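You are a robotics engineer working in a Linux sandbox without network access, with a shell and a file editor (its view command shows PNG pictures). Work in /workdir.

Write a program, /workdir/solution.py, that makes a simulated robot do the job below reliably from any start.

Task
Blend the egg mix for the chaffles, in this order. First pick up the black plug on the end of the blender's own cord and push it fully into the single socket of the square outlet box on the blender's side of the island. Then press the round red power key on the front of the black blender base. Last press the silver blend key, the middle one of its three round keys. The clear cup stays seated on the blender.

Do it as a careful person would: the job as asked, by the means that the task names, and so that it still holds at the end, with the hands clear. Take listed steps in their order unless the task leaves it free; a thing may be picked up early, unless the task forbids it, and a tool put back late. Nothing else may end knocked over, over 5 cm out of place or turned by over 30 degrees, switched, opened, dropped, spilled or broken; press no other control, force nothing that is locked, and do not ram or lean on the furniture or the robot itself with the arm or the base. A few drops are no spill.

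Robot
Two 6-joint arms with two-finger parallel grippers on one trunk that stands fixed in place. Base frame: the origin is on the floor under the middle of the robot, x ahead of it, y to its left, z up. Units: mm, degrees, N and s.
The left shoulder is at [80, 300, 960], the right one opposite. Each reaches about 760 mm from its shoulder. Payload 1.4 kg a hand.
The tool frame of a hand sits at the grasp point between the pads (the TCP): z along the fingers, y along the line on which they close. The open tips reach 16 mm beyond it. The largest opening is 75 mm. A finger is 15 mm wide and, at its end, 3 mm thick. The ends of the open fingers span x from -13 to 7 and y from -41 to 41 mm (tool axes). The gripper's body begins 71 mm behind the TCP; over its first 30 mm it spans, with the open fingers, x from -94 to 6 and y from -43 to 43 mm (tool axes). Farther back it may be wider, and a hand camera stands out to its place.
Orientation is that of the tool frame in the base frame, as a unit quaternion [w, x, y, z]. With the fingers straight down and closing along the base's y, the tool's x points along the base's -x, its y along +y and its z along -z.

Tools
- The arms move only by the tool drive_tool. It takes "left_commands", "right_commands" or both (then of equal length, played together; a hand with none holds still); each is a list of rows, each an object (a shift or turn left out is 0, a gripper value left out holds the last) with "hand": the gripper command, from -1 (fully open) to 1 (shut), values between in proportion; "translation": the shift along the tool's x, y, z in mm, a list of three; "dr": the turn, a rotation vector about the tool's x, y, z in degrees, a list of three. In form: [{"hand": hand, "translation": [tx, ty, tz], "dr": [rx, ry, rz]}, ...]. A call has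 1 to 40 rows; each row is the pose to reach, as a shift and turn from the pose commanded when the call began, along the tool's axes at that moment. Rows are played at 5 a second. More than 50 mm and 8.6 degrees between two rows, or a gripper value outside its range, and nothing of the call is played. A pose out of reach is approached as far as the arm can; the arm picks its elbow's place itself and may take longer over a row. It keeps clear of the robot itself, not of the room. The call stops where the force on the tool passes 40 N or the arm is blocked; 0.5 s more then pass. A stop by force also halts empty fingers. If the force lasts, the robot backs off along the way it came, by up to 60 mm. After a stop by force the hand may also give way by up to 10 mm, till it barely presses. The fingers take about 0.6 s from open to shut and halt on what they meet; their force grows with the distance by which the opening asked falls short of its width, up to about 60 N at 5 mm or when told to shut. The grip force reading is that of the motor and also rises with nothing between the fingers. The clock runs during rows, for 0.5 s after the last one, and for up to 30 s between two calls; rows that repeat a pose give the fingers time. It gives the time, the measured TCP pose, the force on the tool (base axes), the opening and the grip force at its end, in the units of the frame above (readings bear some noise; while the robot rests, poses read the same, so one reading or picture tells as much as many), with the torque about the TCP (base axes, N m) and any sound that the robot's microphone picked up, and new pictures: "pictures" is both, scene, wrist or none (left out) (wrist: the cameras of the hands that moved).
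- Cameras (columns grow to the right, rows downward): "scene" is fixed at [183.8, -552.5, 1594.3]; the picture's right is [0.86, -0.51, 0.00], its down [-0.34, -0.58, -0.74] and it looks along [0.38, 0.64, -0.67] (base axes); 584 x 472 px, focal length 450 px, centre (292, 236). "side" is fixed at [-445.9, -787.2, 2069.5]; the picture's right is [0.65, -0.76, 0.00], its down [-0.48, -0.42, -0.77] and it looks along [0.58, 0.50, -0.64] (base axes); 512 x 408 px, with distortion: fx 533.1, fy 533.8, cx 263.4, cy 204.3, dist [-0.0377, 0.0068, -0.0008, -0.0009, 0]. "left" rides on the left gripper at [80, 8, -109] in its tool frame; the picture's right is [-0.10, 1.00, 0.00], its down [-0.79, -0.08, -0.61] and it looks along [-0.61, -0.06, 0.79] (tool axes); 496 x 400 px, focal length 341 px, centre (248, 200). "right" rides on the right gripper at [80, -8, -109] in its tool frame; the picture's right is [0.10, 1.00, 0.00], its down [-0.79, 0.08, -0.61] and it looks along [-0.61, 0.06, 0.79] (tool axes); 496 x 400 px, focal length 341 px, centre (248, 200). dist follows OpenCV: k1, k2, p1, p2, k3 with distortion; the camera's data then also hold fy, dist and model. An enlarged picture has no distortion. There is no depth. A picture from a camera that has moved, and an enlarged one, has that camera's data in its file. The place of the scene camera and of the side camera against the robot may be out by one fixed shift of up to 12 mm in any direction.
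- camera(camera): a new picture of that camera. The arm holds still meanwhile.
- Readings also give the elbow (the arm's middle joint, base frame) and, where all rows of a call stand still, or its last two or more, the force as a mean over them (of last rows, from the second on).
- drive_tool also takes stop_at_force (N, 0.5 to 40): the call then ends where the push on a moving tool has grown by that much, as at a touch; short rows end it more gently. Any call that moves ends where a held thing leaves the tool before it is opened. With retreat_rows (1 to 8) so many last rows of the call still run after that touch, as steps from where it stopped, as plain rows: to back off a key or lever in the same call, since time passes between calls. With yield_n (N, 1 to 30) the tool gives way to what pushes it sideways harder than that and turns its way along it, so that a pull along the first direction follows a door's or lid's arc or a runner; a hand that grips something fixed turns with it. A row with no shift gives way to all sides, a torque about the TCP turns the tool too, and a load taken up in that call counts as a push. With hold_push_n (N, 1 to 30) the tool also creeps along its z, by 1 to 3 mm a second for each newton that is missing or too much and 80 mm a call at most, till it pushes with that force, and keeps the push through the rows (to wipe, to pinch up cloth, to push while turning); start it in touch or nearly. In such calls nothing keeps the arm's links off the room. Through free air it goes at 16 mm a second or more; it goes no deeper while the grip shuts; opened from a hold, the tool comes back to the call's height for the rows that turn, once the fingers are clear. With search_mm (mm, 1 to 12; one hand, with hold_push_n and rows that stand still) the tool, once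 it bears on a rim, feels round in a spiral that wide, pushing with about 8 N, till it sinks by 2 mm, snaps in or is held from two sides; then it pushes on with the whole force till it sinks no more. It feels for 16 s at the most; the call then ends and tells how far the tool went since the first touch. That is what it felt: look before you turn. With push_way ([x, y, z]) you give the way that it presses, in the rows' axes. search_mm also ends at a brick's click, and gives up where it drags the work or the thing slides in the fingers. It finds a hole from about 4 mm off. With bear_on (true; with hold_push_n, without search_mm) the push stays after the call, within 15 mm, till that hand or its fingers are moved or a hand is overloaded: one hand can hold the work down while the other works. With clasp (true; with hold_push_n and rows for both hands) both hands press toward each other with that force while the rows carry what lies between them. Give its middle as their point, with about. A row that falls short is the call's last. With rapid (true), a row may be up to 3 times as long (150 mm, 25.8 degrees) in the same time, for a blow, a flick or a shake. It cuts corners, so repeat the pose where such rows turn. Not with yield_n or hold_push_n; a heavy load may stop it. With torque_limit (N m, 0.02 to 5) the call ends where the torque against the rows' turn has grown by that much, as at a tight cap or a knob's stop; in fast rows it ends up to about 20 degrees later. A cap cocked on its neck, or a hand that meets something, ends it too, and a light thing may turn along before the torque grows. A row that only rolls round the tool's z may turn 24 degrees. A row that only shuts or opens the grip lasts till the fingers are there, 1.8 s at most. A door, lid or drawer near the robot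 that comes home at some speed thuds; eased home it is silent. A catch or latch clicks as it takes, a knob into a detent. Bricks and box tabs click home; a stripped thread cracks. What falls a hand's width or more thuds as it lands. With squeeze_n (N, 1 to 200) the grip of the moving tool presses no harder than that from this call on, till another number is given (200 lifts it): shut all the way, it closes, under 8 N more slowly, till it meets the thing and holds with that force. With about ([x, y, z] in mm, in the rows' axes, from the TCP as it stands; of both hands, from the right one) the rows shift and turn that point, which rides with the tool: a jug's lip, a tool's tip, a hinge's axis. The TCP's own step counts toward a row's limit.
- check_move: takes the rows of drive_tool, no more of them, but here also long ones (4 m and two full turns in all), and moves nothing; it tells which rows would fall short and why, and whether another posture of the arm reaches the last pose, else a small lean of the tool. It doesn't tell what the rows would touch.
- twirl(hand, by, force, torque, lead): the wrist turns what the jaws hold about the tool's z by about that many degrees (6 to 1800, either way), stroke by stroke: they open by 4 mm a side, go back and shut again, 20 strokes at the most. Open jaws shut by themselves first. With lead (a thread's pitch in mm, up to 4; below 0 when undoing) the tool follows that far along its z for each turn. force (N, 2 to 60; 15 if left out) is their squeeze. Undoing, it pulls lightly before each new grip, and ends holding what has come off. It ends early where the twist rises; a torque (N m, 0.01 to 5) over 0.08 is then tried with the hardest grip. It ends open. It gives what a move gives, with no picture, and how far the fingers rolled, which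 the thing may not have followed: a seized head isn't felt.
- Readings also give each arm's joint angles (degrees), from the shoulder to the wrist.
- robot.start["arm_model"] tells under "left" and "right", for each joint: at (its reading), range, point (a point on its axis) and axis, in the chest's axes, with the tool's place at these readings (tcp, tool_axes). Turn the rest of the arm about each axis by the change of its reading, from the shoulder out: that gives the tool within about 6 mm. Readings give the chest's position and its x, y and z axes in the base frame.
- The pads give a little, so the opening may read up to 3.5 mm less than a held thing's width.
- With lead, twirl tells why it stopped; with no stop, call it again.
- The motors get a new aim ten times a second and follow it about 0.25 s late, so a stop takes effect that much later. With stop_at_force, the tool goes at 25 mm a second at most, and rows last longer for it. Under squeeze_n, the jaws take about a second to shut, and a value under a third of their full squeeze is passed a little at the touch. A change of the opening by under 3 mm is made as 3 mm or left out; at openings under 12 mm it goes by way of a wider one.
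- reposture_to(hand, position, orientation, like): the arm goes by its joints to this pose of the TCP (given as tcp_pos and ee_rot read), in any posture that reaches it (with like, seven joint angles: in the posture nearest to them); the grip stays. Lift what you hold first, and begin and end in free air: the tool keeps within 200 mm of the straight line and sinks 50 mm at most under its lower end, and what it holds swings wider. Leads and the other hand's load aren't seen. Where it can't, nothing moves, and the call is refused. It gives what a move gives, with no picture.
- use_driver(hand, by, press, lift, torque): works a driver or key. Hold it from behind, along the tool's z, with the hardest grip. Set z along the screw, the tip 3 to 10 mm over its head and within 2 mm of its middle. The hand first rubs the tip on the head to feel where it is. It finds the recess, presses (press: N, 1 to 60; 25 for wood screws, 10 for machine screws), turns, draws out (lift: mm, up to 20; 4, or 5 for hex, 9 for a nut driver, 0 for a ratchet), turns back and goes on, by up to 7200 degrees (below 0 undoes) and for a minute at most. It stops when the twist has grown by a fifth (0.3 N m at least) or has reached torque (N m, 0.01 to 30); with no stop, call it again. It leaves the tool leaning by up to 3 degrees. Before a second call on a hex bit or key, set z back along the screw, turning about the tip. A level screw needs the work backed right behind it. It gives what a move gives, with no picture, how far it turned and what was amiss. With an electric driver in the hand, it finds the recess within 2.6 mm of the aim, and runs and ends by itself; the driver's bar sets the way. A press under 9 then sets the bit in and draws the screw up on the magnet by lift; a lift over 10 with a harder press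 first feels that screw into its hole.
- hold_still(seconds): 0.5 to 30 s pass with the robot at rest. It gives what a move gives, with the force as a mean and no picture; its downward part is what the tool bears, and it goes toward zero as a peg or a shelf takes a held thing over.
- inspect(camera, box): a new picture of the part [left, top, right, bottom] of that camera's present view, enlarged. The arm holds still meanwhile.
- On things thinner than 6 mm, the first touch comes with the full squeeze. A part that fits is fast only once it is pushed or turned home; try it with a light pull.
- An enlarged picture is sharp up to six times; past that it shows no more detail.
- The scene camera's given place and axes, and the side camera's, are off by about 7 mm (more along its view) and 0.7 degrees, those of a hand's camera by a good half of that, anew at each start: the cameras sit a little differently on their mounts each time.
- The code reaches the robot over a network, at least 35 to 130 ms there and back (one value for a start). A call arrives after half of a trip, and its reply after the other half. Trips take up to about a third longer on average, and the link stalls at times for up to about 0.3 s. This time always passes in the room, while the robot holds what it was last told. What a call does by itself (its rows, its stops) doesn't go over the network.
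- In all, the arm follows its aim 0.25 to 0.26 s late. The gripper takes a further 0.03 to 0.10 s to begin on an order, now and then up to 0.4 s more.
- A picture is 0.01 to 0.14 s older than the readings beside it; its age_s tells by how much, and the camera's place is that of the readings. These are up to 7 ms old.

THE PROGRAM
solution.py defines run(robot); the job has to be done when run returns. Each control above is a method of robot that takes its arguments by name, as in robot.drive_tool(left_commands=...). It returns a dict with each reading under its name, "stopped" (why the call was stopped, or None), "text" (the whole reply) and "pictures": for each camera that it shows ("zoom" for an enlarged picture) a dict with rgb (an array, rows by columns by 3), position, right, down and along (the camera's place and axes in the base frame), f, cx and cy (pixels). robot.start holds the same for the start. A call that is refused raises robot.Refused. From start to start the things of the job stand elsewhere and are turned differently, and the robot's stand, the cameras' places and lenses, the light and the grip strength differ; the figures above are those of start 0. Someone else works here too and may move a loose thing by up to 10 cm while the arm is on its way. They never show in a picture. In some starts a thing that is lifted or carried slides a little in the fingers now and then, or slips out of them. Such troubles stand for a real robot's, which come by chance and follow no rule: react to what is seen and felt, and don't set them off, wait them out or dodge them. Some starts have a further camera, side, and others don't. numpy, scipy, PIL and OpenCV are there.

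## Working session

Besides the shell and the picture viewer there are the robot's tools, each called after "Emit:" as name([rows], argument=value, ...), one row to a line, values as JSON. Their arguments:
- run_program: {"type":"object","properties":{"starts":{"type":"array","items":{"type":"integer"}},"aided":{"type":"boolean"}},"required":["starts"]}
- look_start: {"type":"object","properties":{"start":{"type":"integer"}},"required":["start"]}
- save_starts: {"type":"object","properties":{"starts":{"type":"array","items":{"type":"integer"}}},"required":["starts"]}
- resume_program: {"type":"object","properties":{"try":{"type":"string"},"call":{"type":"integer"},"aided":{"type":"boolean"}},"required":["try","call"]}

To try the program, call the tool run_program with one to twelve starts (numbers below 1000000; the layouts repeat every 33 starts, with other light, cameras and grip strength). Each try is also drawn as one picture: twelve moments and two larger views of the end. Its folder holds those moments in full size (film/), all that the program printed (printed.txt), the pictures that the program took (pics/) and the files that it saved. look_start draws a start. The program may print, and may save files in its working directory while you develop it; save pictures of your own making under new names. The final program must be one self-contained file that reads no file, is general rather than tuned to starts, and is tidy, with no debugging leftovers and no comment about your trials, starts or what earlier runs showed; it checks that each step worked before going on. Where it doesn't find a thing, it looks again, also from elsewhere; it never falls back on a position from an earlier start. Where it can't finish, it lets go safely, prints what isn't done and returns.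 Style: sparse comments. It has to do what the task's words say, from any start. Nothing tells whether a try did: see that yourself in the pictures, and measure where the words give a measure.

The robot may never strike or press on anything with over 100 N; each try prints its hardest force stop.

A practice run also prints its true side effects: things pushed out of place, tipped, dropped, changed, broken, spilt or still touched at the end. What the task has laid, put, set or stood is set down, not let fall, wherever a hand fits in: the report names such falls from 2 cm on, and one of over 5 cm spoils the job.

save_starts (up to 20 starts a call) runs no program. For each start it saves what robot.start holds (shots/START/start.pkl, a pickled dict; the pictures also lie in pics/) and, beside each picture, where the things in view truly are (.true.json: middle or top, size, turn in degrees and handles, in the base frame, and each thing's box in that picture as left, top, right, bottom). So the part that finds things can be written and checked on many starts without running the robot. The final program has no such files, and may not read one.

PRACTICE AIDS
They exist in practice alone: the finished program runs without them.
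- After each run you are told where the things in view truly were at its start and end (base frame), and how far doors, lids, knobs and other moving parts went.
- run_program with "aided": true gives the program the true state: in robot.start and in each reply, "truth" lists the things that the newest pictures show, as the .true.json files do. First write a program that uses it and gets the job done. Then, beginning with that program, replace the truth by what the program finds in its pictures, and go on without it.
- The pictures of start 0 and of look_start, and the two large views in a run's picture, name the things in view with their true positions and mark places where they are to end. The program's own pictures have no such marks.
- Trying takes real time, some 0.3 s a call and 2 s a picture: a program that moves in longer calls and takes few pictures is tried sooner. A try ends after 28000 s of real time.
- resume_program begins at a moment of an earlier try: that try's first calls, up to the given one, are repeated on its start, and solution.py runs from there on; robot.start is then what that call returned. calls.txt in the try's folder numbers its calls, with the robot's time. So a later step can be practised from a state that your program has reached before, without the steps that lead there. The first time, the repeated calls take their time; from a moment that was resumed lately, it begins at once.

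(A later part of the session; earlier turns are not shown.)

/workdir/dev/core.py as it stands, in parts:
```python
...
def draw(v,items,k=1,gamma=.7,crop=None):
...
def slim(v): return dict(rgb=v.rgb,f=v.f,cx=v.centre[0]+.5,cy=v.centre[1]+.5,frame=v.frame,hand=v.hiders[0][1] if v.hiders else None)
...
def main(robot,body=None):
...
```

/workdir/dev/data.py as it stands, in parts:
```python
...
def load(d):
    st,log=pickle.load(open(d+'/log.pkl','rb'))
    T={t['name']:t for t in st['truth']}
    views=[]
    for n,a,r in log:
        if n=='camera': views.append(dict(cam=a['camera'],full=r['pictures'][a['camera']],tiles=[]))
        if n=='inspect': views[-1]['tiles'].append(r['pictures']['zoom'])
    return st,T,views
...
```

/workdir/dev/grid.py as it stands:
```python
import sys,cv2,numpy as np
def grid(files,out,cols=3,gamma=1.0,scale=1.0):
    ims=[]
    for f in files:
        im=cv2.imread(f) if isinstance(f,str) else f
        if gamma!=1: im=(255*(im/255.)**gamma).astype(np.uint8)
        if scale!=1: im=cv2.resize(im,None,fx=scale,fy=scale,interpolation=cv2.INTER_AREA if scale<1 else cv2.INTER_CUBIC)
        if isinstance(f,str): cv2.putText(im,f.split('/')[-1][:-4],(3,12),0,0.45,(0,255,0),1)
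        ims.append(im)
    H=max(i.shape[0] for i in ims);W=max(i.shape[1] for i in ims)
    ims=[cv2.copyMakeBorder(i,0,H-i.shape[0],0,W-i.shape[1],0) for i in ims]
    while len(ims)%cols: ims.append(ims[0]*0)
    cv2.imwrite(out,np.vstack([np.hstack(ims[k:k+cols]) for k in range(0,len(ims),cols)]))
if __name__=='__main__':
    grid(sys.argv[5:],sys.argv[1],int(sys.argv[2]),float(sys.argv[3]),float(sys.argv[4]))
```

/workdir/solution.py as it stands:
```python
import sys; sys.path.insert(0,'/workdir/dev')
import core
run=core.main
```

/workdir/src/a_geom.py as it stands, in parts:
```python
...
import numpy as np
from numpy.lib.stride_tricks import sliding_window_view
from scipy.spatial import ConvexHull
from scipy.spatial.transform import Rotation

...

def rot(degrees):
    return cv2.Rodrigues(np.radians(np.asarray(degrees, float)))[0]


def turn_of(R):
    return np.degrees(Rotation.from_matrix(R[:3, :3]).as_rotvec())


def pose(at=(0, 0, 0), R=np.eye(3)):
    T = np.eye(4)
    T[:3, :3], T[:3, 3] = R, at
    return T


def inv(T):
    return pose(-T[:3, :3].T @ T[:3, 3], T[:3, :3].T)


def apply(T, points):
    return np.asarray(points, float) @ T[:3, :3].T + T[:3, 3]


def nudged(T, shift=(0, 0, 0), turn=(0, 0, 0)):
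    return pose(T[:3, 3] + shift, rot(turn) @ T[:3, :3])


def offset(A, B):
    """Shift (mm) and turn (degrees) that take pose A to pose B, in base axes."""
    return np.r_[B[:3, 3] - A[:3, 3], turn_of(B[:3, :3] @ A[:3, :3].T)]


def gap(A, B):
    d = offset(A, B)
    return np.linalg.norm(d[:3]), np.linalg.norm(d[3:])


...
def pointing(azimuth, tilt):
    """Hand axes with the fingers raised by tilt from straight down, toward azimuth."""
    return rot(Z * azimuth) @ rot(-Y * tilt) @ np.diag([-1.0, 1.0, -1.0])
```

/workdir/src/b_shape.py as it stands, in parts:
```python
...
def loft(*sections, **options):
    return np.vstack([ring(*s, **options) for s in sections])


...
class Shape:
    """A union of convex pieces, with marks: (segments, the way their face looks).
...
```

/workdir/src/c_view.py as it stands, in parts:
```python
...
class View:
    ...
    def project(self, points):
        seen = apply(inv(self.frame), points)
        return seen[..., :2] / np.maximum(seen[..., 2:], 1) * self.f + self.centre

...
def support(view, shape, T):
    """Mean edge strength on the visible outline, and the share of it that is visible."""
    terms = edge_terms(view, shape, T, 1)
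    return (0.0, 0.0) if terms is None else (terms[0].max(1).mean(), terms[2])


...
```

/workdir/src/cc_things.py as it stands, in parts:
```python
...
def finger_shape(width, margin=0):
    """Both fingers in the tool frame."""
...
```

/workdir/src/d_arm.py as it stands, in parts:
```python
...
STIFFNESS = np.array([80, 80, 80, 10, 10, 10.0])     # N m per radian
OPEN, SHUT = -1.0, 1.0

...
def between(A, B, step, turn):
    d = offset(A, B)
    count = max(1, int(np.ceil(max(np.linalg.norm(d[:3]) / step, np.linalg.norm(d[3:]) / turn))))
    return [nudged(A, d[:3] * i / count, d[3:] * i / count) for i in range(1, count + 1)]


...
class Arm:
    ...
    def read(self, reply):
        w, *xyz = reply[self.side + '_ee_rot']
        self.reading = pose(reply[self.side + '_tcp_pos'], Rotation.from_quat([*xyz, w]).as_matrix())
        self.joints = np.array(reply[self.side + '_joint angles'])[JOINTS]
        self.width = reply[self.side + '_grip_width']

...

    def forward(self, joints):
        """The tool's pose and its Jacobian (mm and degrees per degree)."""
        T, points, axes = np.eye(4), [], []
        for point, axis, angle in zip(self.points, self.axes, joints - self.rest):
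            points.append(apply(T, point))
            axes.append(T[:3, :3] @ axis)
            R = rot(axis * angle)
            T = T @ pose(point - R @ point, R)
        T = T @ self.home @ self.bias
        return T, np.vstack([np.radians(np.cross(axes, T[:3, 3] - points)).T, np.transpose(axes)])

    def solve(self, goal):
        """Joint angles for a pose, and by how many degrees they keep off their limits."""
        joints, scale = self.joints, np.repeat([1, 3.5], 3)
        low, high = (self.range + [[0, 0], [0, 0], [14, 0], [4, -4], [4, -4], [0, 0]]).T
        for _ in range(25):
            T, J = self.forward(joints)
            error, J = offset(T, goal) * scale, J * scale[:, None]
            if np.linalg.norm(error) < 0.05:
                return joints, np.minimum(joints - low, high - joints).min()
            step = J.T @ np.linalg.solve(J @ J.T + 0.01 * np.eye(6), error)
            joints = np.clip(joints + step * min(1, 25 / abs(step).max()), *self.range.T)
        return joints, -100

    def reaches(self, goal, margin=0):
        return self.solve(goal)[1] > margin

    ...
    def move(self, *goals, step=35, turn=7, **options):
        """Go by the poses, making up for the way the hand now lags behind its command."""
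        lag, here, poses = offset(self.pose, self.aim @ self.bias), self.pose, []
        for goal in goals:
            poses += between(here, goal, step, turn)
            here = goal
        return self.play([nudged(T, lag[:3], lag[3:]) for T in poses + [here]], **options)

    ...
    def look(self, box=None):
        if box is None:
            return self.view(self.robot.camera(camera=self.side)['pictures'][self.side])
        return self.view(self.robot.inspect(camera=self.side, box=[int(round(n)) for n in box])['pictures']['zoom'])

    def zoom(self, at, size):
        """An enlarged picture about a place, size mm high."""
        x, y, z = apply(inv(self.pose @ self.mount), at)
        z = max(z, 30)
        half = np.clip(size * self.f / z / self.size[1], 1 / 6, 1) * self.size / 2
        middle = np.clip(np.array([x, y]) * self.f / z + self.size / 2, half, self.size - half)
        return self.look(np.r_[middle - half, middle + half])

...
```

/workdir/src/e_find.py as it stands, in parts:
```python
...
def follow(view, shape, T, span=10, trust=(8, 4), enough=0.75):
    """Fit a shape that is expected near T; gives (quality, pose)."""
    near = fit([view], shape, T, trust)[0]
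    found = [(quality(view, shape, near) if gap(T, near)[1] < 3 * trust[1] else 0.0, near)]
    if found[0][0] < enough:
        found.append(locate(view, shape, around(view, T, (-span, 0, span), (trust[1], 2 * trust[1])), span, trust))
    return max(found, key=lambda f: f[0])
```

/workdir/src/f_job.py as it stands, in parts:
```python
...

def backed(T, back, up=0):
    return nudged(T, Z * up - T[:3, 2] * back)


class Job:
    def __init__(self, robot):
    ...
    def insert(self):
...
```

View /workdir/view/a.png

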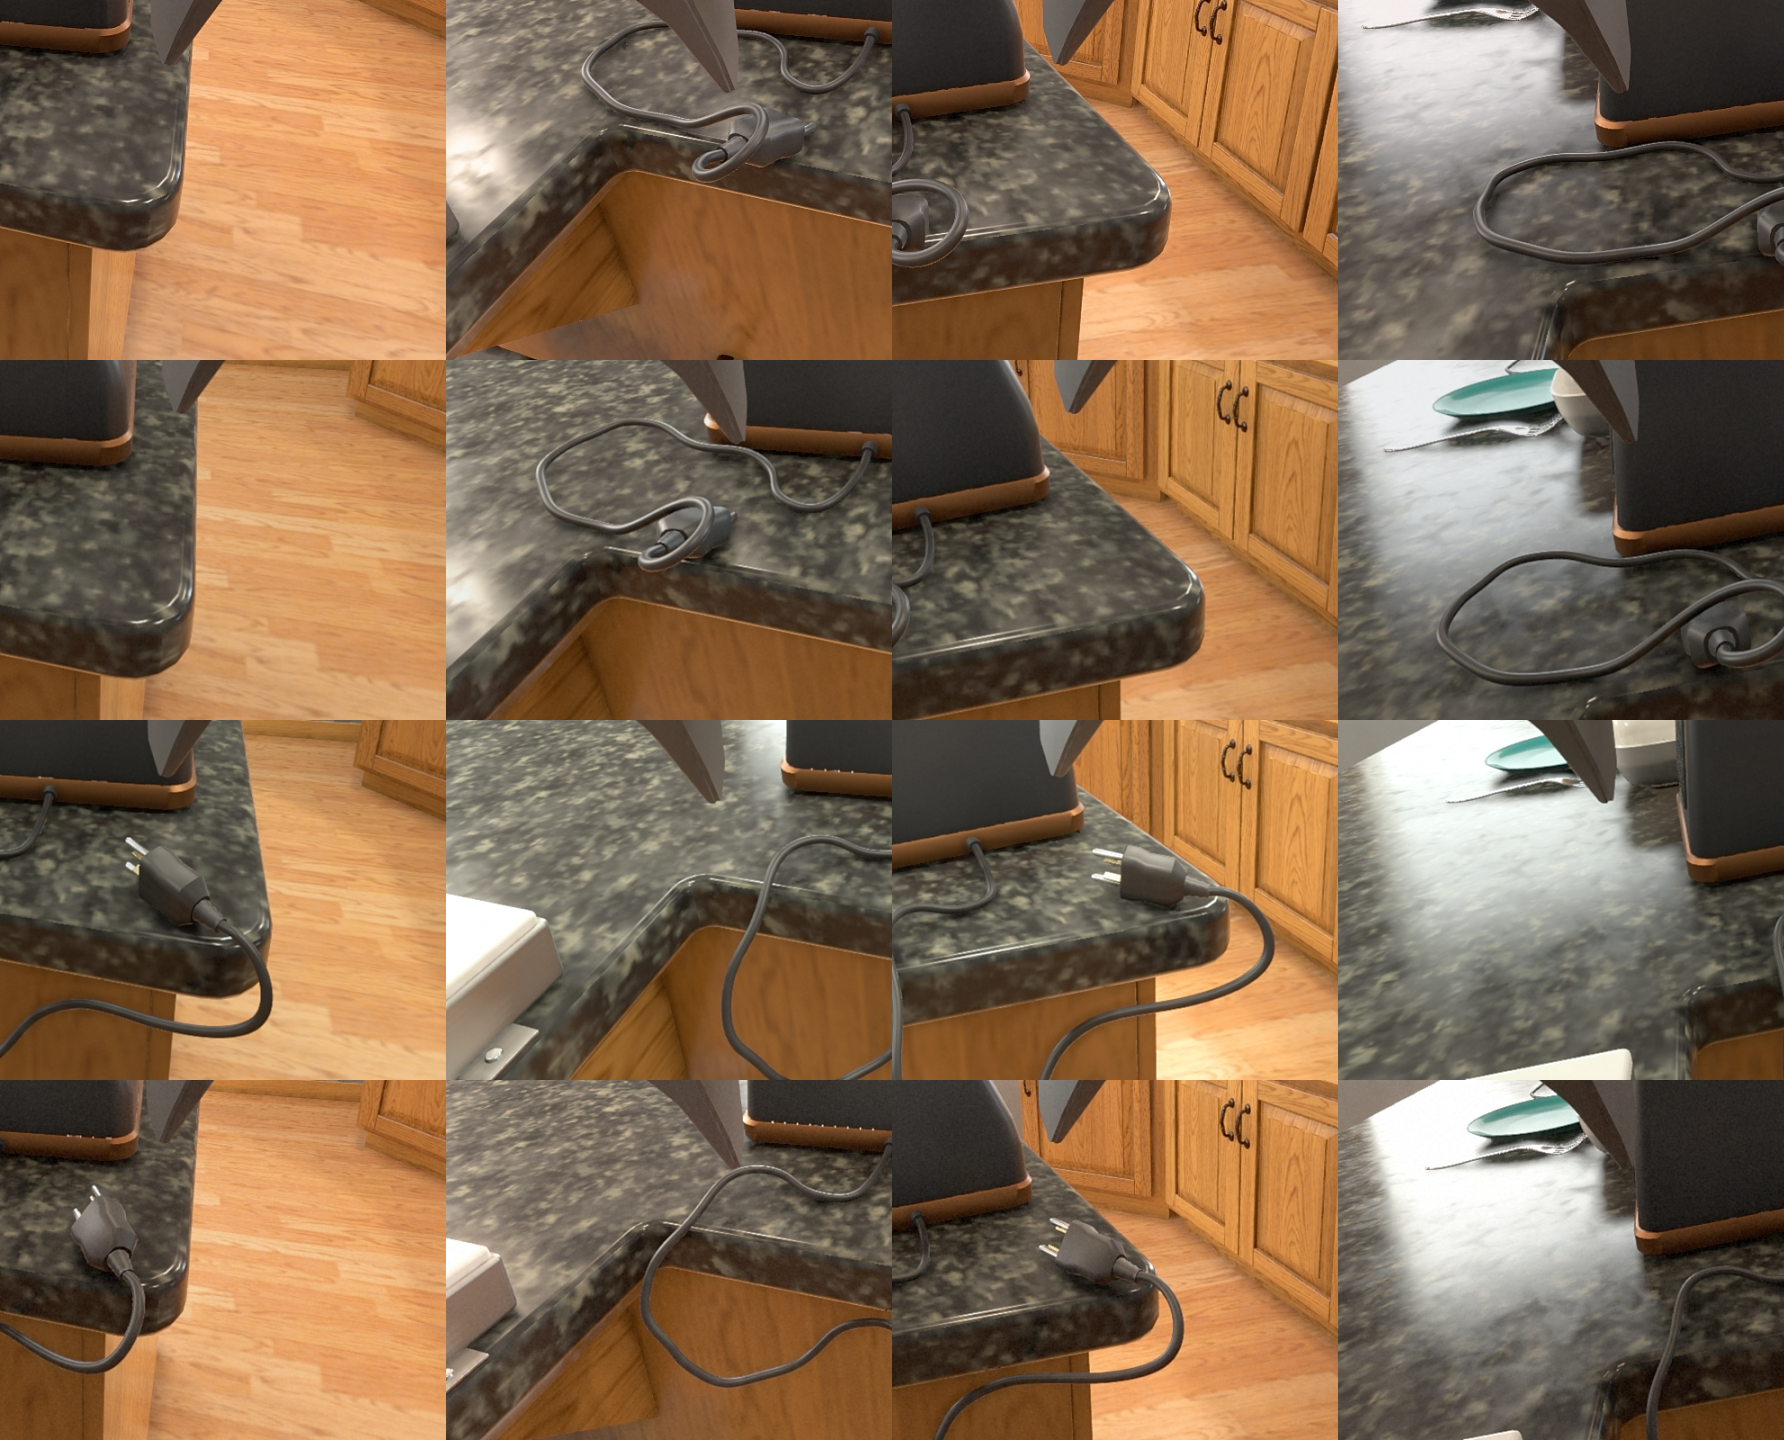

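```bash
cd /workdir && cp -r src src_bak_014 && python - <<'E'
import re
s=open('src/a_geom.py').read()
a=s.index('def rot(degrees)'); b=s.index('def gap(')
s=s[:a]+'''def rot(degrees):
    degrees = np.array(degrees, float)
    return Rotation.from_rotvec(degrees.reshape(-1, 3), degrees=True).as_matrix().reshape(degrees.shape + (3,))


def turn_of(R):
    return Rotation.from_matrix(R[..., :3, :3].reshape(-1, 3, 3)).as_rotvec(degrees=True).reshape(R.shape[:-2] + (3,))


def pose(at=(0, 0, 0), R=np.eye(3)):
    T = np.zeros(np.broadcast_shapes(np.shape(at)[:-1], R.shape[:-2]) + (4, 4))
    T[..., :3, :3], T[..., :3, 3], T[..., 3, 3] = R, at, 1
    return T


def apply(T, points):
    return np.asarray(points, float) @ T[:3, :3].T + T[:3, 3]


def nudged(T, shift=(0, 0, 0), turn=(0, 0, 0)):
    return pose(T[..., :3, 3] + shift, rot(turn) @ T[..., :3, :3])


def backed(T, back, up=0):
    return nudged(T, Z * up - T[..., :3, 2] * back)


def offset(A, B):
    """Shift (mm) and turn (degrees) that take pose A to pose B, in base axes."""
    return np.concatenate([(B - A)[..., :3, 3], turn_of(B @ inv(A))], -1)


'''+s[b:]
s=s.replace('from numpy.lib.stride_tricks import sliding_window_view\n','from numpy.lib.stride_tricks import sliding_window_view\nfrom numpy.linalg import inv, norm\n')
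open('src/a_geom.py','w').write(s)
s=open('src/f_job.py').read()
s=s.replace('''def backed(T, back, up=0):
    return nudged(T, Z * up - T[:3, 2] * back)


''','')
open('src/f_job.py','w').write(s)
s=open('src/d_arm.py').read()
a=s.index('    def forward(self'); b=s.index('    def reaches(')
s=s[:a]+'''    def forward(self, joints):
        """The tool's pose and its Jacobian (mm and degrees per degree)."""
        turns = rot((joints - self.rest)[..., None] * self.axes)
        steps = pose(self.points - (turns @ self.points[..., None])[..., 0], turns)
        links = np.stack(list(itertools.accumulate(np.moveaxis(steps, -3, 0), np.matmul)), -3)
        T = links[..., -1, :, :] @ self.home @ self.bias
        points, axes = ((links[..., :3, :3] @ v[..., None])[..., 0] for v in (self.points, self.axes))
        levers = T[..., None, :3, 3] - points - links[..., :3, 3]
        return T, np.concatenate([np.radians(np.cross(axes, levers)), axes], -1).swapaxes(-1, -2)

    def solve(self, goals):
        """Joint angles for one pose or many, and by how many degrees they keep off their limits."""
        joints, scale = np.broadcast_to(self.rest, np.shape(goals)[:-2] + (6,)), np.repeat([1, 3.5], 3)
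        for _ in range(14):
            T, J = self.forward(joints)
            error, J = offset(T, goals) * scale, J * scale[:, None]
            JT = J.swapaxes(-1, -2)
            step = (JT @ np.linalg.solve(J @ JT + 0.01 * np.eye(6), error[..., None]))[..., 0]
            joints = np.clip(joints + step / np.maximum(1, abs(step).max(-1, keepdims=True) / 30), *self.range.T)
        low, high = (self.range + JOINT_MARGINS).T
        return joints, np.where(norm(error, axis=-1) < 0.3, np.minimum(joints - low, high - joints).min(-1), -100)

'''+s[b:]
s=s.replace("OPEN, SHUT =","JOINT_MARGINS = [[0, 0], [0, 0], [14, 0], [4, -4], [4, -4], [0, 0]]\nOPEN, SHUT =")
open('src/d_arm.py','w').write(s)
E
sed -i 's/np\.linalg\.norm/norm/g' src/*.py
cat > dev/fake.py <<'E'
import sys; sys.path.insert(0,'/workdir/dev')
from core import *
import core
class Fake:
    def __init__(s,n=0): s.start=pickle.load(open(f'/workdir/shots/{n}/start.pkl','rb')); s.truth={}; s.clock=0
def things(n):
    j=json.load(open(f'/workdir/shots/{n}/pics/000_scene.true.json'))
    return {t['name']:t for t in (j if isinstance(j,list) else j['things'])}
def fakejob(n=0):
    job=core.Job(Fake(n)); s=np.array(things(n)['socket']['centre'],float)
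    job.socket=pose([s[0],s[1],959],rot(Z*-45)); job.blender=pose([s[0]+115,s[1]-352,914],rot(Z*-41))
    return job
E
python - <<'E'
import sys; sys.path.insert(0,'/workdir/dev')
from fake import *
import time
job=fakejob(13); L=job.left
t=time.time(); print(L.solve(pose([600,100,960],pointing(-20,55)))); print(time.time()-t)
for at in ([669,80,952],[655,96,952],[640,163,932],[600,139,932],[540,-25,932],[569,7,932],[581,-32,952],[481,32,952],[660,313,978],[589,384,978]):
    print(at)
    az=np.arange(-90,61,10)
    for tilt in (35,40,45,50,55,60,65):
        G=np.array([pose(at,pointing(a,tilt)) for a in az])
        print('  ',tilt,' '.join('%3d'%s if s>-50 else '  .' for s in L.solve(G)[1]))
G=np.array([pose(at,pointing(a,tilt)) for a in range(-90,90) for tilt in range(40,60)])
t=time.time(); L.solve(G); print(len(G),time.time()-t)
print(az)
E
```

```text
calib left 0.93 [-4.8 -0.2 -5.8 -0.   0.1  0. ]
calib right 0.94 [-1.6 -1.4 -4.   0.1  0.1 -0.1]
(array([20.4, 31.3, 84.3,  9.4, 90.3,  0.2]), array(68.3))
0.010246992111206055
[669, 80, 952]
   35   .   .   .   .   .   .   .   .   .   .   .   .   .   .   .   .
   40   .   .   .   .   .   .   .   .   .   .   .   .   .   .   .   .
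   45   .   .   .   .   .   .   .   .   .   .   .   .   .   .   .   .
   50   .   .   .   .   .   7  19  22  19   8   .   .   .   .   .   .
   55   .   .   .   .  18  30  36  37  36  30  18   .   .   .   .   .
   60   .   .   .  15  33  42  47  48  47  42  34  16   .   .   .   .
   65   .   .   .  31  44  51  55  57  55  51  44  31   .   .   .   .
[655, 96, 952]
   35   .   .   .   .   .   .   .   .   .   .   .   .   .   .   .   .
   40   .   .   .   .   .   .   .   .   .   .   .   .   .   .   .   .
   45   .   .   .   .   .   .  14  18  16   3   .   .   .   .   .   .
   50   .   .   .   .  15  28  34  36  34  30  19   .   .   .   .   .
   55   .   .   .  14  32  41  46  47  46  42  35  20   .   .   .   .
   60   .   .   .  30  43  51  55  57  56  52  45  34   6   .   .   .
   65   .   .  19  39  49  59  63  64  63  60  51  41  26   .   .   .
[640, 163, 932]
   35   .   .   .   .   .   .  -2  10  11   6   .   .   .   .   .   .
   40   .   .   .   .   2  22  29  33  33  31  25  13   .   .   .   .
   45   .   .   .   0  27  37  43  46  46  44  40  31  15   .   .   .
   50   .   .   .  25  39  48  53  56  56  54  50  43  31   .   .   .
   55   .   .   7  36  49  57  62  64  65  63  59  52  41  22   .   .
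   60   .   .  24  37  46  55  66  71  72  69  59  49  40  32   .   .
   65   .   .  26  34  43  53  64  70  70  68  57  46  37  28   0   .
[600, 139, 932]
   35   .   .   .  13  26  33  37  39  39  36  32  23   4   .   .   .
   40   .   .  10  30  39  45  49  51  50  48  44  37  25   .   .   .
   45   .   .  26  40  49  55  59  60  60  58  54  46  36  18   .   .
   50   .   3  34  47  54  62  67  69  68  66  60  52  45  28   .   .
   55   .  19  36  43  51  60  70  76  76  67  57  48  41  35   .   .
   60   .  27  32  39  48  58  69  76  76  65  55  45  37  30  15   .
   65   .  22  28  36  46  56  68  66  67  64  53  42  33  26  20   .
[540, -25, 932]
   35   .   .   .  18  25  28  28  26  20   5   .   .   .   .   .   .
   40   .   6  26  35  40  43  43  41  36  28  12   .   .   .   .   .
   45   .  26  39  47  51  53  54  52  48  41  29   .   .   .   .   .
   50  16  37  49  56  60  62  63  61  57  50  40  22   .   .   .   .
   55  28  41  49  58  68  70  70  69  60  51  43  33   .   .   .   .
   60  31  38  46  56  66  77  77  68  58  48  39  32   6   .   .   .
   65  26  34  43  54  65  68  68  67  56  45  36  28  21   .   .   .
[569, 7, 932]
   35   .   .   .   .  14  20  22  20  15   .   .   .   .   .   .   .
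   40   .   .  11  26  34  37  39  38  34  27  11   .   .   .   .   .
   45   .   5  29  40  46  49  50  49  46  40  30   6   .   .   .   .
   50   .  25  41  50  56  59  60  59  56  50  41  25   .   .   .   .
   55   .  36  46  54  64  67  68  67  64  54  46  36  -2   .   .   .
   60  20  35  43  52  62  73  75  73  62  52  43  35  20   .   .   .
   65  24  31  40  50  60  70  69  70  61  50  40  31  24   .   .   .
[581, -32, 952]
   35   .   .   .   .   .   .   .   .   .   .   .   .   .   .   .   .
   40   .   .   .   .   .   .   .   .   .   .   .   .   .   .   .   .
   45   .   .   .   9  22  27  28  25  17   .   .   .   .   .   .   .
   50   .   .  15  30  38  41  42  40  35  24   .   .   .   .   .   .
   55   .   3  32  42  49  52  53  51  46  38  22   .   .   .   .   .
   60   .  26  42  52  58  61  61  59  55  48  35   5   .   .   .   .
   65   .  33  42  53  64  68  68  67  58  47  38  25   .   .   .   .
[481, 32, 952]
   35  18  27  35  40  44  46  46  45  42  38  31  23  13   0   .   .
   40  24  34  43  49  53  55  56  54  51  46  39  29  17   2   .   .
   45  29  41  51  57  62  64  65  63  60  54  46  36  22   5   .   .
   50  35  43  50  58  67  73  72  72  63  54  47  41  27   7   .   .
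   55  33  39  47  56  65  66  66  67  60  51  43  36  31   9   .   .
   60  29  35  43  53  62  60  60  61  58  48  39  32  26  11   .   .
   65  24  31  40  51  57  55  55  56  56  45  36  27  21  12   .   .
[660, 313, 978]
   35   .   .   .   .   .   .   .   .   .   .   .   .   .   .   .   .
   40   .   .   .   .   .   .   .   .   1   9   5   .   .   .   .   .
   45   .   .   .   .   .   .  10  24  30  32  31  26  15   .   .   .
   50   .   .   .   .   .  13  31  39  44  45  44  41  33  19   .   .
   55   .   .   .   .   .  30  43  50  54  55  55  51  45  34  11   .
   60   .   .   .   .  22  41  51  59  63  64  63  60  53  44  28   .
   65   .   .   .   .  30  39  49  59  70  71  70  62  51  41  32   0
[589, 384, 978]
   35   .   .   .   .   .   6  19  27  31  34  35  34  31  25  17   .
   40   .   .   .   .   .  19  29  37  42  45  45  44  41  36  28  16
   45   .   .   .   .  11  28  39  47  52  55  55  54  51  45  37  25
   50   .   .   .   .  19  36  48  56  61  64  65  64  60  55  46  33
   55   .   .   .   .  27  39  46  55  64  74  75  72  62  53  45  37
   60   .   .   .   3  28  35  43  52  63  73  73  71  60  50  41  33
   65   .   .   .  10  24  31  40  50  61  68  67  68  59  48  38  29
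3600 0.47333312034606934
[-90 -80 -70 -60 -50 -40 -30 -20 -10   0  10  20  30  40  50  60]
```

```bash
cd /workdir && cat runs/014_start13/dbg.txt; python - <<'E'
import sys; sys.path.insert(0,'/workdir/dev')
from fake import *
from grid import grid
for n in range(33):
    if n==22: continue
    T=things(n)
    if 'blender plug' not in T: continue
    s=np.array(T['socket']['centre'],float); B=pose([s[0]+115,s[1]-352,914],rot(Z*-41))
    print(n,apply(inv(B),T['blender plug']['centre'])[:2].round(), round((T['blender plug']['yaw']+41)%90),end='; ')
print(things(0).keys()); print([ (k,v['centre'],v['size']) for k,v in things(0).items()])
ims=[cv2.imread(f'runs/014_start13/pics/{f}')[::-1,::-1].copy() for f in sorted(__import__('os').listdir('runs/014_start13/pics')) if f.endswith('zoom.png')][-2:]
for f in ('runs/014_start1/film/04_36s.png',):
    pass
grid(ims,'view/a.png',2,0.7)
E
ls runs/014_start1/film
```

```text
calib left 0.93 [-4.8 -0.2 -5.8 -0.   0.1  0. ]
calib right 0.94 [-1.6 -1.4 -4.   0.1  0.1 -0.1]
socket 0.96 0.96 [662.3 312.2 964.6] [  0.1  -0.9 -45.2]
panel 0.96 [ 716.1 -109.8 1001.7] [  1.5  -0.4 -42.1]
9s  survey S [ 0.  -0.3] -45.2 K [2.  1.7] -42.1
13s #0 guess left 0.73 0.88 at [667.3  74.4 950.3] yaw 148 tilt 2 | true [669.  80. 947.] -31.0 1
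grasp None
cpu 12.28 real 39.83 heard []
0 [-172.   12.] 29; 1 [-144.   45.] 41; 2 [-143.    1.] 9; 3 [-148.  -63.] 67; 4 [-171.   47.] 63; 5 [-179.  -80.] 63; 6 [-163.   26.] 6; 7 [-180.   53.] 27; 8 [-177.  -17.] 27; 9 [-126.   70.] 17; 10 [-157.  -10.] 79; 11 [-152.  -59.] 80; 12 [-172.   -1.] 83; 13 [-158.   20.] 10; 14 [-130.   33.] 74; 15 [-198.   16.] 74; 16 [-145.   -7.] 19; 17 [-184.   60.] 4; 18 [-182.  -94.] 80; 19 [-174.    6.] 33; 20 [-182.   16.] 50; 21 [-154.   97.] 41; 23 [-148.  -64.] 11; 24 [-145. -108.] 27; 25 [-134.  -15.] 6; 26 [-147.  -72.] 67; 27 [-165.  -97.] 47; 28 [-186. -100.] 22; 29 [-172.   20.] 55; 30 [-170.   98.] 13; 31 [-172.   39.] 0; 32 [-131.  -50.] 86; dict_keys(['blender plug', 'socket', 'power key', 'blend key', 'blender cord', 'pulse key', 'measuring jug', 'blender base', 'blender lid'])
00_0s.png
01_12s.png
02_18s.png
03_30s.png
04_40s.png
05_48s.png
06_62s.png
07_68s.png
08_80s.png
09_91s.png
10_97s.png
11_107s.pngTraceback (most recent call last):
  File "<stdin>", line 10, in <module>
KeyError: 'size'
```

```bash
cd /workdir && cat > dev/e1.py <<'E'
import sys; sys.path.insert(0,'/workdir/dev')
import core
from core import *
def body(robot):
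    job=core.Job(robot); L,R=job.left,job.right
    L.move(pose([380,200,1050],pointing(-20,50)),step=45)
    R.move(pose([330,-120,1100],pointing(80,75)),step=45)
    out=[]
    for i in range(3):
        v=R.look(); out.append((slim(v),L.pose))
        v=R.zoom(apply(L.pose,[40,0,-100]),260); out.append((slim(v),L.pose))
        v=R.zoom(apply(L.pose,[80,0,-110]),100); out.append((slim(v),L.pose))
        if i==0: L.move(pose([400,100,1050],pointing(-70,80)),step=45)
        if i==1: L.move(pose([400,200,1050],pointing(-20,90)@rot(Z*90)),step=45)
    pickle.dump(out,open('out.pkl','wb'))
def run(robot): core.main(robot,body)
E
cp dev/e1.py solution.py
```

```text
(no output)
```

Emit:
run_program(starts=[0], aided=true)

```text
start 0: the program ran to its end; ended at 14 s after 13 calls; force stops 0; side effects: none; picture: runs/015_start0/film.png
truly, at the start (base frame, mm): blender plug middle [582.0, 13.0, 947.0], turned -12.0 degrees; socket middle [589.0, 243.0, 948.0], turned 135.0 degrees; power key middle [620.0, -157.0, 1016.0], slid to -0.0 (shut 0.0, open 2.0); blend key middle [647.0, -181.0, 1016.0], slid to -0.0 (shut 0.0, open 2.0); blender cord middle [589.0, 67.0, 933.0]; pulse key middle [674.0, -204.0, 1016.0], slid to -0.0 (shut 0.0, open 2.0); measuring jug middle [712.0, 316.0, 986.0], turned 135.0 degrees; blender base middle [704.0, -109.0, 1020.0], turned 139.0 degrees; blender lid middle [721.0, -96.0, 1107.0], turned 139.0 degrees
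truly, at the end (base frame, mm): blender plug middle [582.0, 13.0, 947.0], turned -12.0 degrees; socket middle [589.0, 243.0, 948.0], turned 135.0 degrees; power key middle [620.0, -157.0, 1016.0], slid to -0.0 (shut 0.0, open 2.0); blend key middle [647.0, -181.0, 1016.0], slid to -0.0 (shut 0.0, open 2.0); blender cord middle [589.0, 67.0, 933.0]; measuring jug middle [712.0, 316.0, 986.0], turned 135.0 degrees; pulse key middle [674.0, -204.0, 1016.0], slid to -0.0 (shut 0.0, open 2.0); blender lid middle [721.0, -96.0, 1107.0], turned 139.0 degrees; blender base middle [704.0, -109.0, 1020.0], turned 139.0 degrees; blender cup middle [721.0, -96.0, 1195.0], turned 139.0 degrees
truly, parts that move: power key slides from 0 (shut) to 2 (open) mm: -0 at the start, -0 to -0 on the way, -0 at the end; blend key slides from 0 (shut) to 2 (open) mm: -0 at the start, -0 to -0 on the way, -0 at the end; pulse key slides from 0 (shut) to 2 (open) mm: -0 at the start, -0 to -0 on the way, -0 at the end
```

```bash
cd /workdir && python - <<'E'
import sys; sys.path.insert(0,'/workdir/dev')
from fake import *
from grid import grid
out=pickle.load(open('runs/015_start0/out.pkl','rb'))
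CAM=Shape([loft((-90,20,24,8),(-130,20,24,8),at=(82,0),steps=2)]); WR=Shape([loft((-150, 35, 35, 35), (-230, 35, 35, 35), steps=3)])
ims=[]
for p,T in out:
    v=fat(p); ims.append(draw(v,[(finger_shape(75),T),(PALM.__class__(PALM.pieces),T),(CAM,T),(WR,T)])[::-1,::-1])
grid(ims,'view/a.png',3)
E
```

```text
(no output)
```

View /workdir/view/a.png

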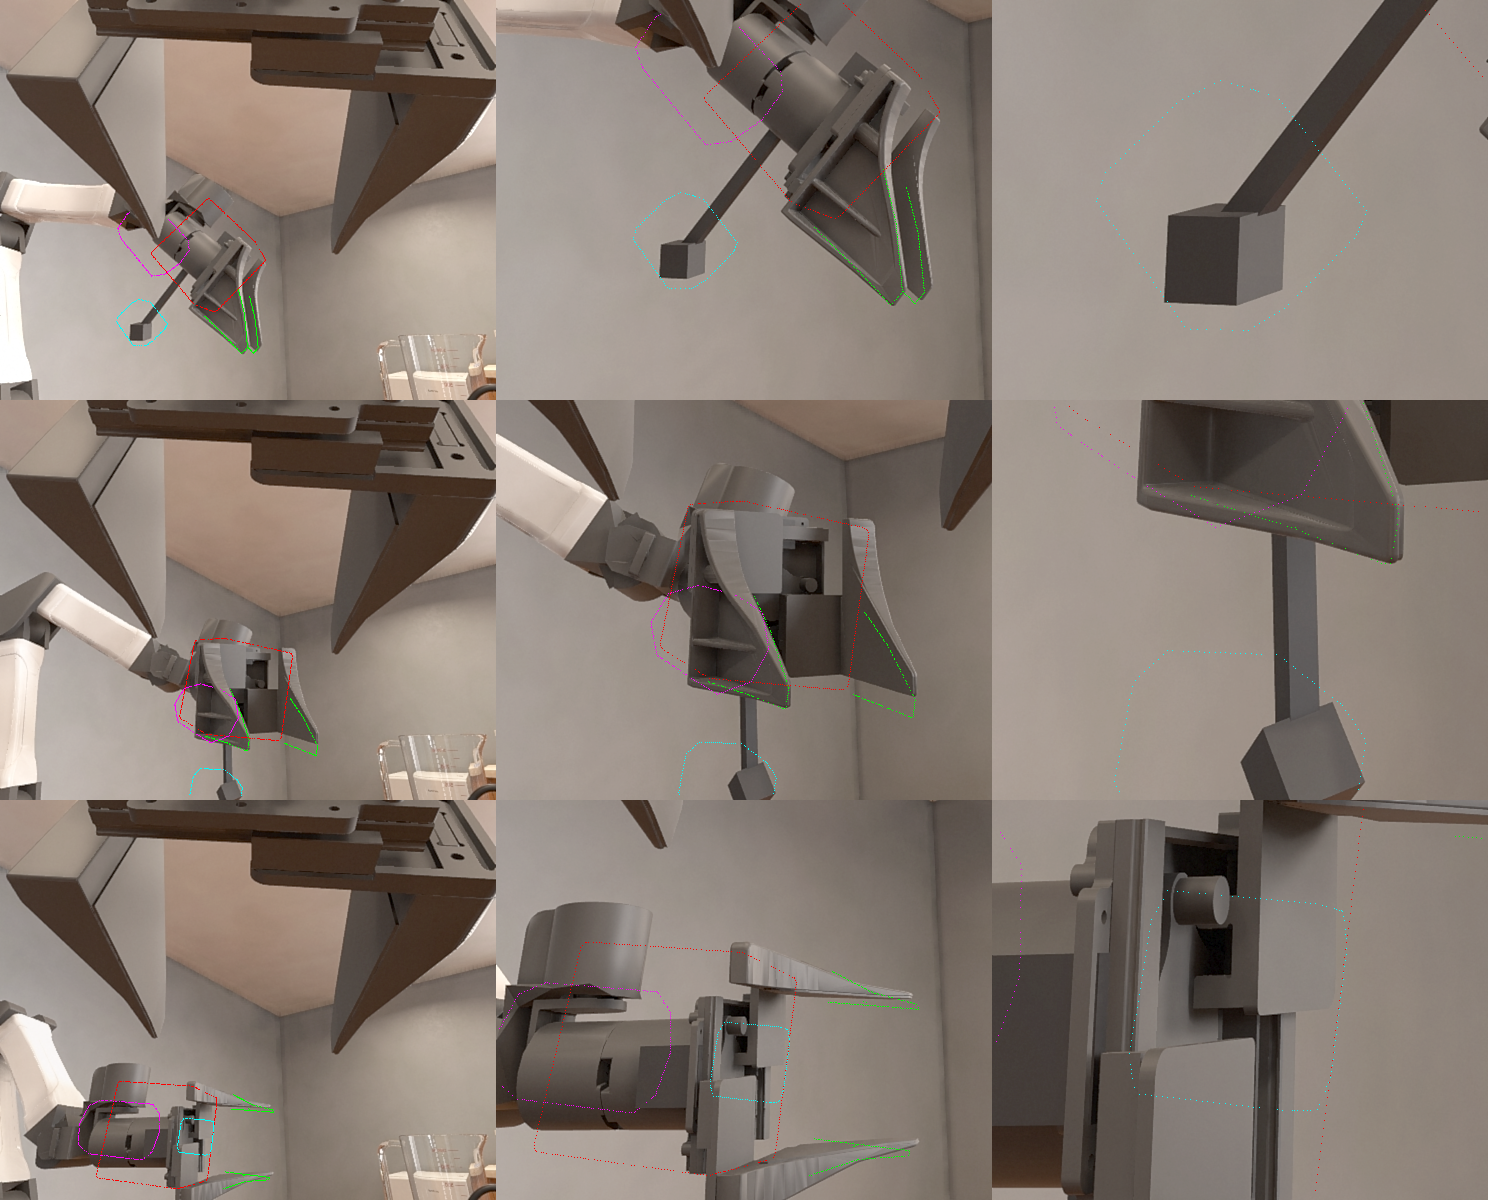

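```bash
cd /workdir && python - <<'E'
import sys; sys.path.insert(0,'/workdir/dev')
from fake import *
out=pickle.load(open('runs/015_start0/out.pkl','rb'))
p,T=out[1]; v=fat(p)
F=finger_shape(75); F.floor=-14
T2=fit([v],F,T,(6,3))[0]; print(offset(T,T2),support(v,F,T2))
# rectify on the near finger's inner plane
k=4; zz,xx=np.meshgrid(np.arange(-200,30,1/k),np.arange(-120,120,1/k))
side=np.sign(apply(inv(T2),v.eye)[1]); ims=[]
for y in (side*40,0):
    P=apply(T2,np.stack([xx,np.full_like(xx,y),zz],-1)); u=v.project(P).astype(np.float32)
    im=cv2.remap((255*(v.rgb[:,:,::-1]/255.)**.7).astype(np.uint8),u,None,cv2.INTER_CUBIC)
    for z in range(-200,30,20): cv2.line(im,((z+200)*k,0),((z+200)*k,999),(0,120,0),1); cv2.putText(im,str(z),((z+200)*k+2,12),0,.4,(0,0,255))
    for x in range(-120,120,20): cv2.line(im,(0,(x+120)*k),(999,(x+120)*k),(0,120,0),1); cv2.putText(im,str(x),(2,(x+120)*k+12),0,.4,(0,0,255))
    ims.append(im)
cv2.imwrite('view/a.png',np.hstack(ims))
E
```

```text
[ 2.3 -2.4  0.7  2.3  0.3 -1.9] (np.float32(0.97986615), np.float64(1.0))
```

View /workdir/view/a.png

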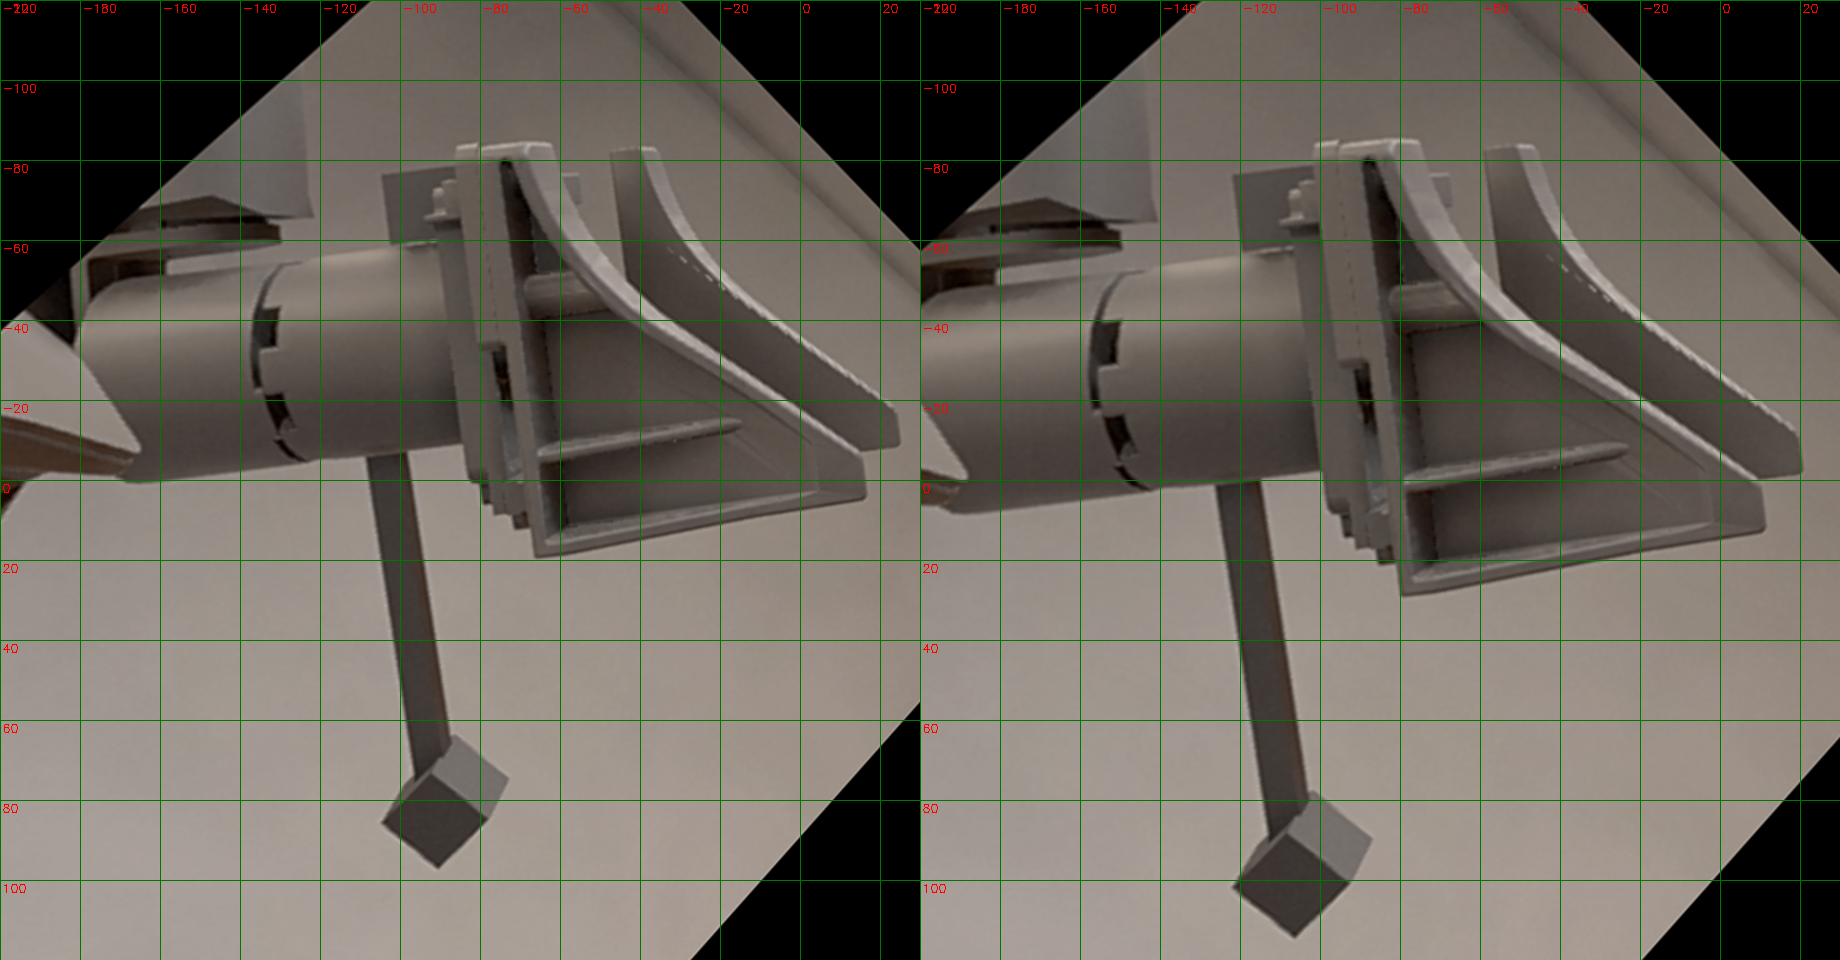

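```bash
cd /workdir && python - <<'E'
import sys; sys.path.insert(0,'/workdir/dev')
from fake import *
from grid import grid
K=pickle.load(open('runs/014_start1/kept.pkl','rb'))
ims=[]
for k in K:
    if k['tag'].startswith(('panel','after')):
        v=fat(k['view'],0); T=follow(v,PANEL,k['items'][0],8,(6,3))[1]
        xx,yy=np.meshgrid(np.arange(-56,56,.33),np.arange(66,-28,-.33))
        u=v.project(apply(T,np.stack([xx,yy,xx*0-4],-1))).astype(np.float32)
        ims.append(cv2.remap(v.rgb[:,:,::-1].copy(),u,None,cv2.INTER_LINEAR))
grid(ims,'view/a.png',4)
E
```

```text
(no output)
```

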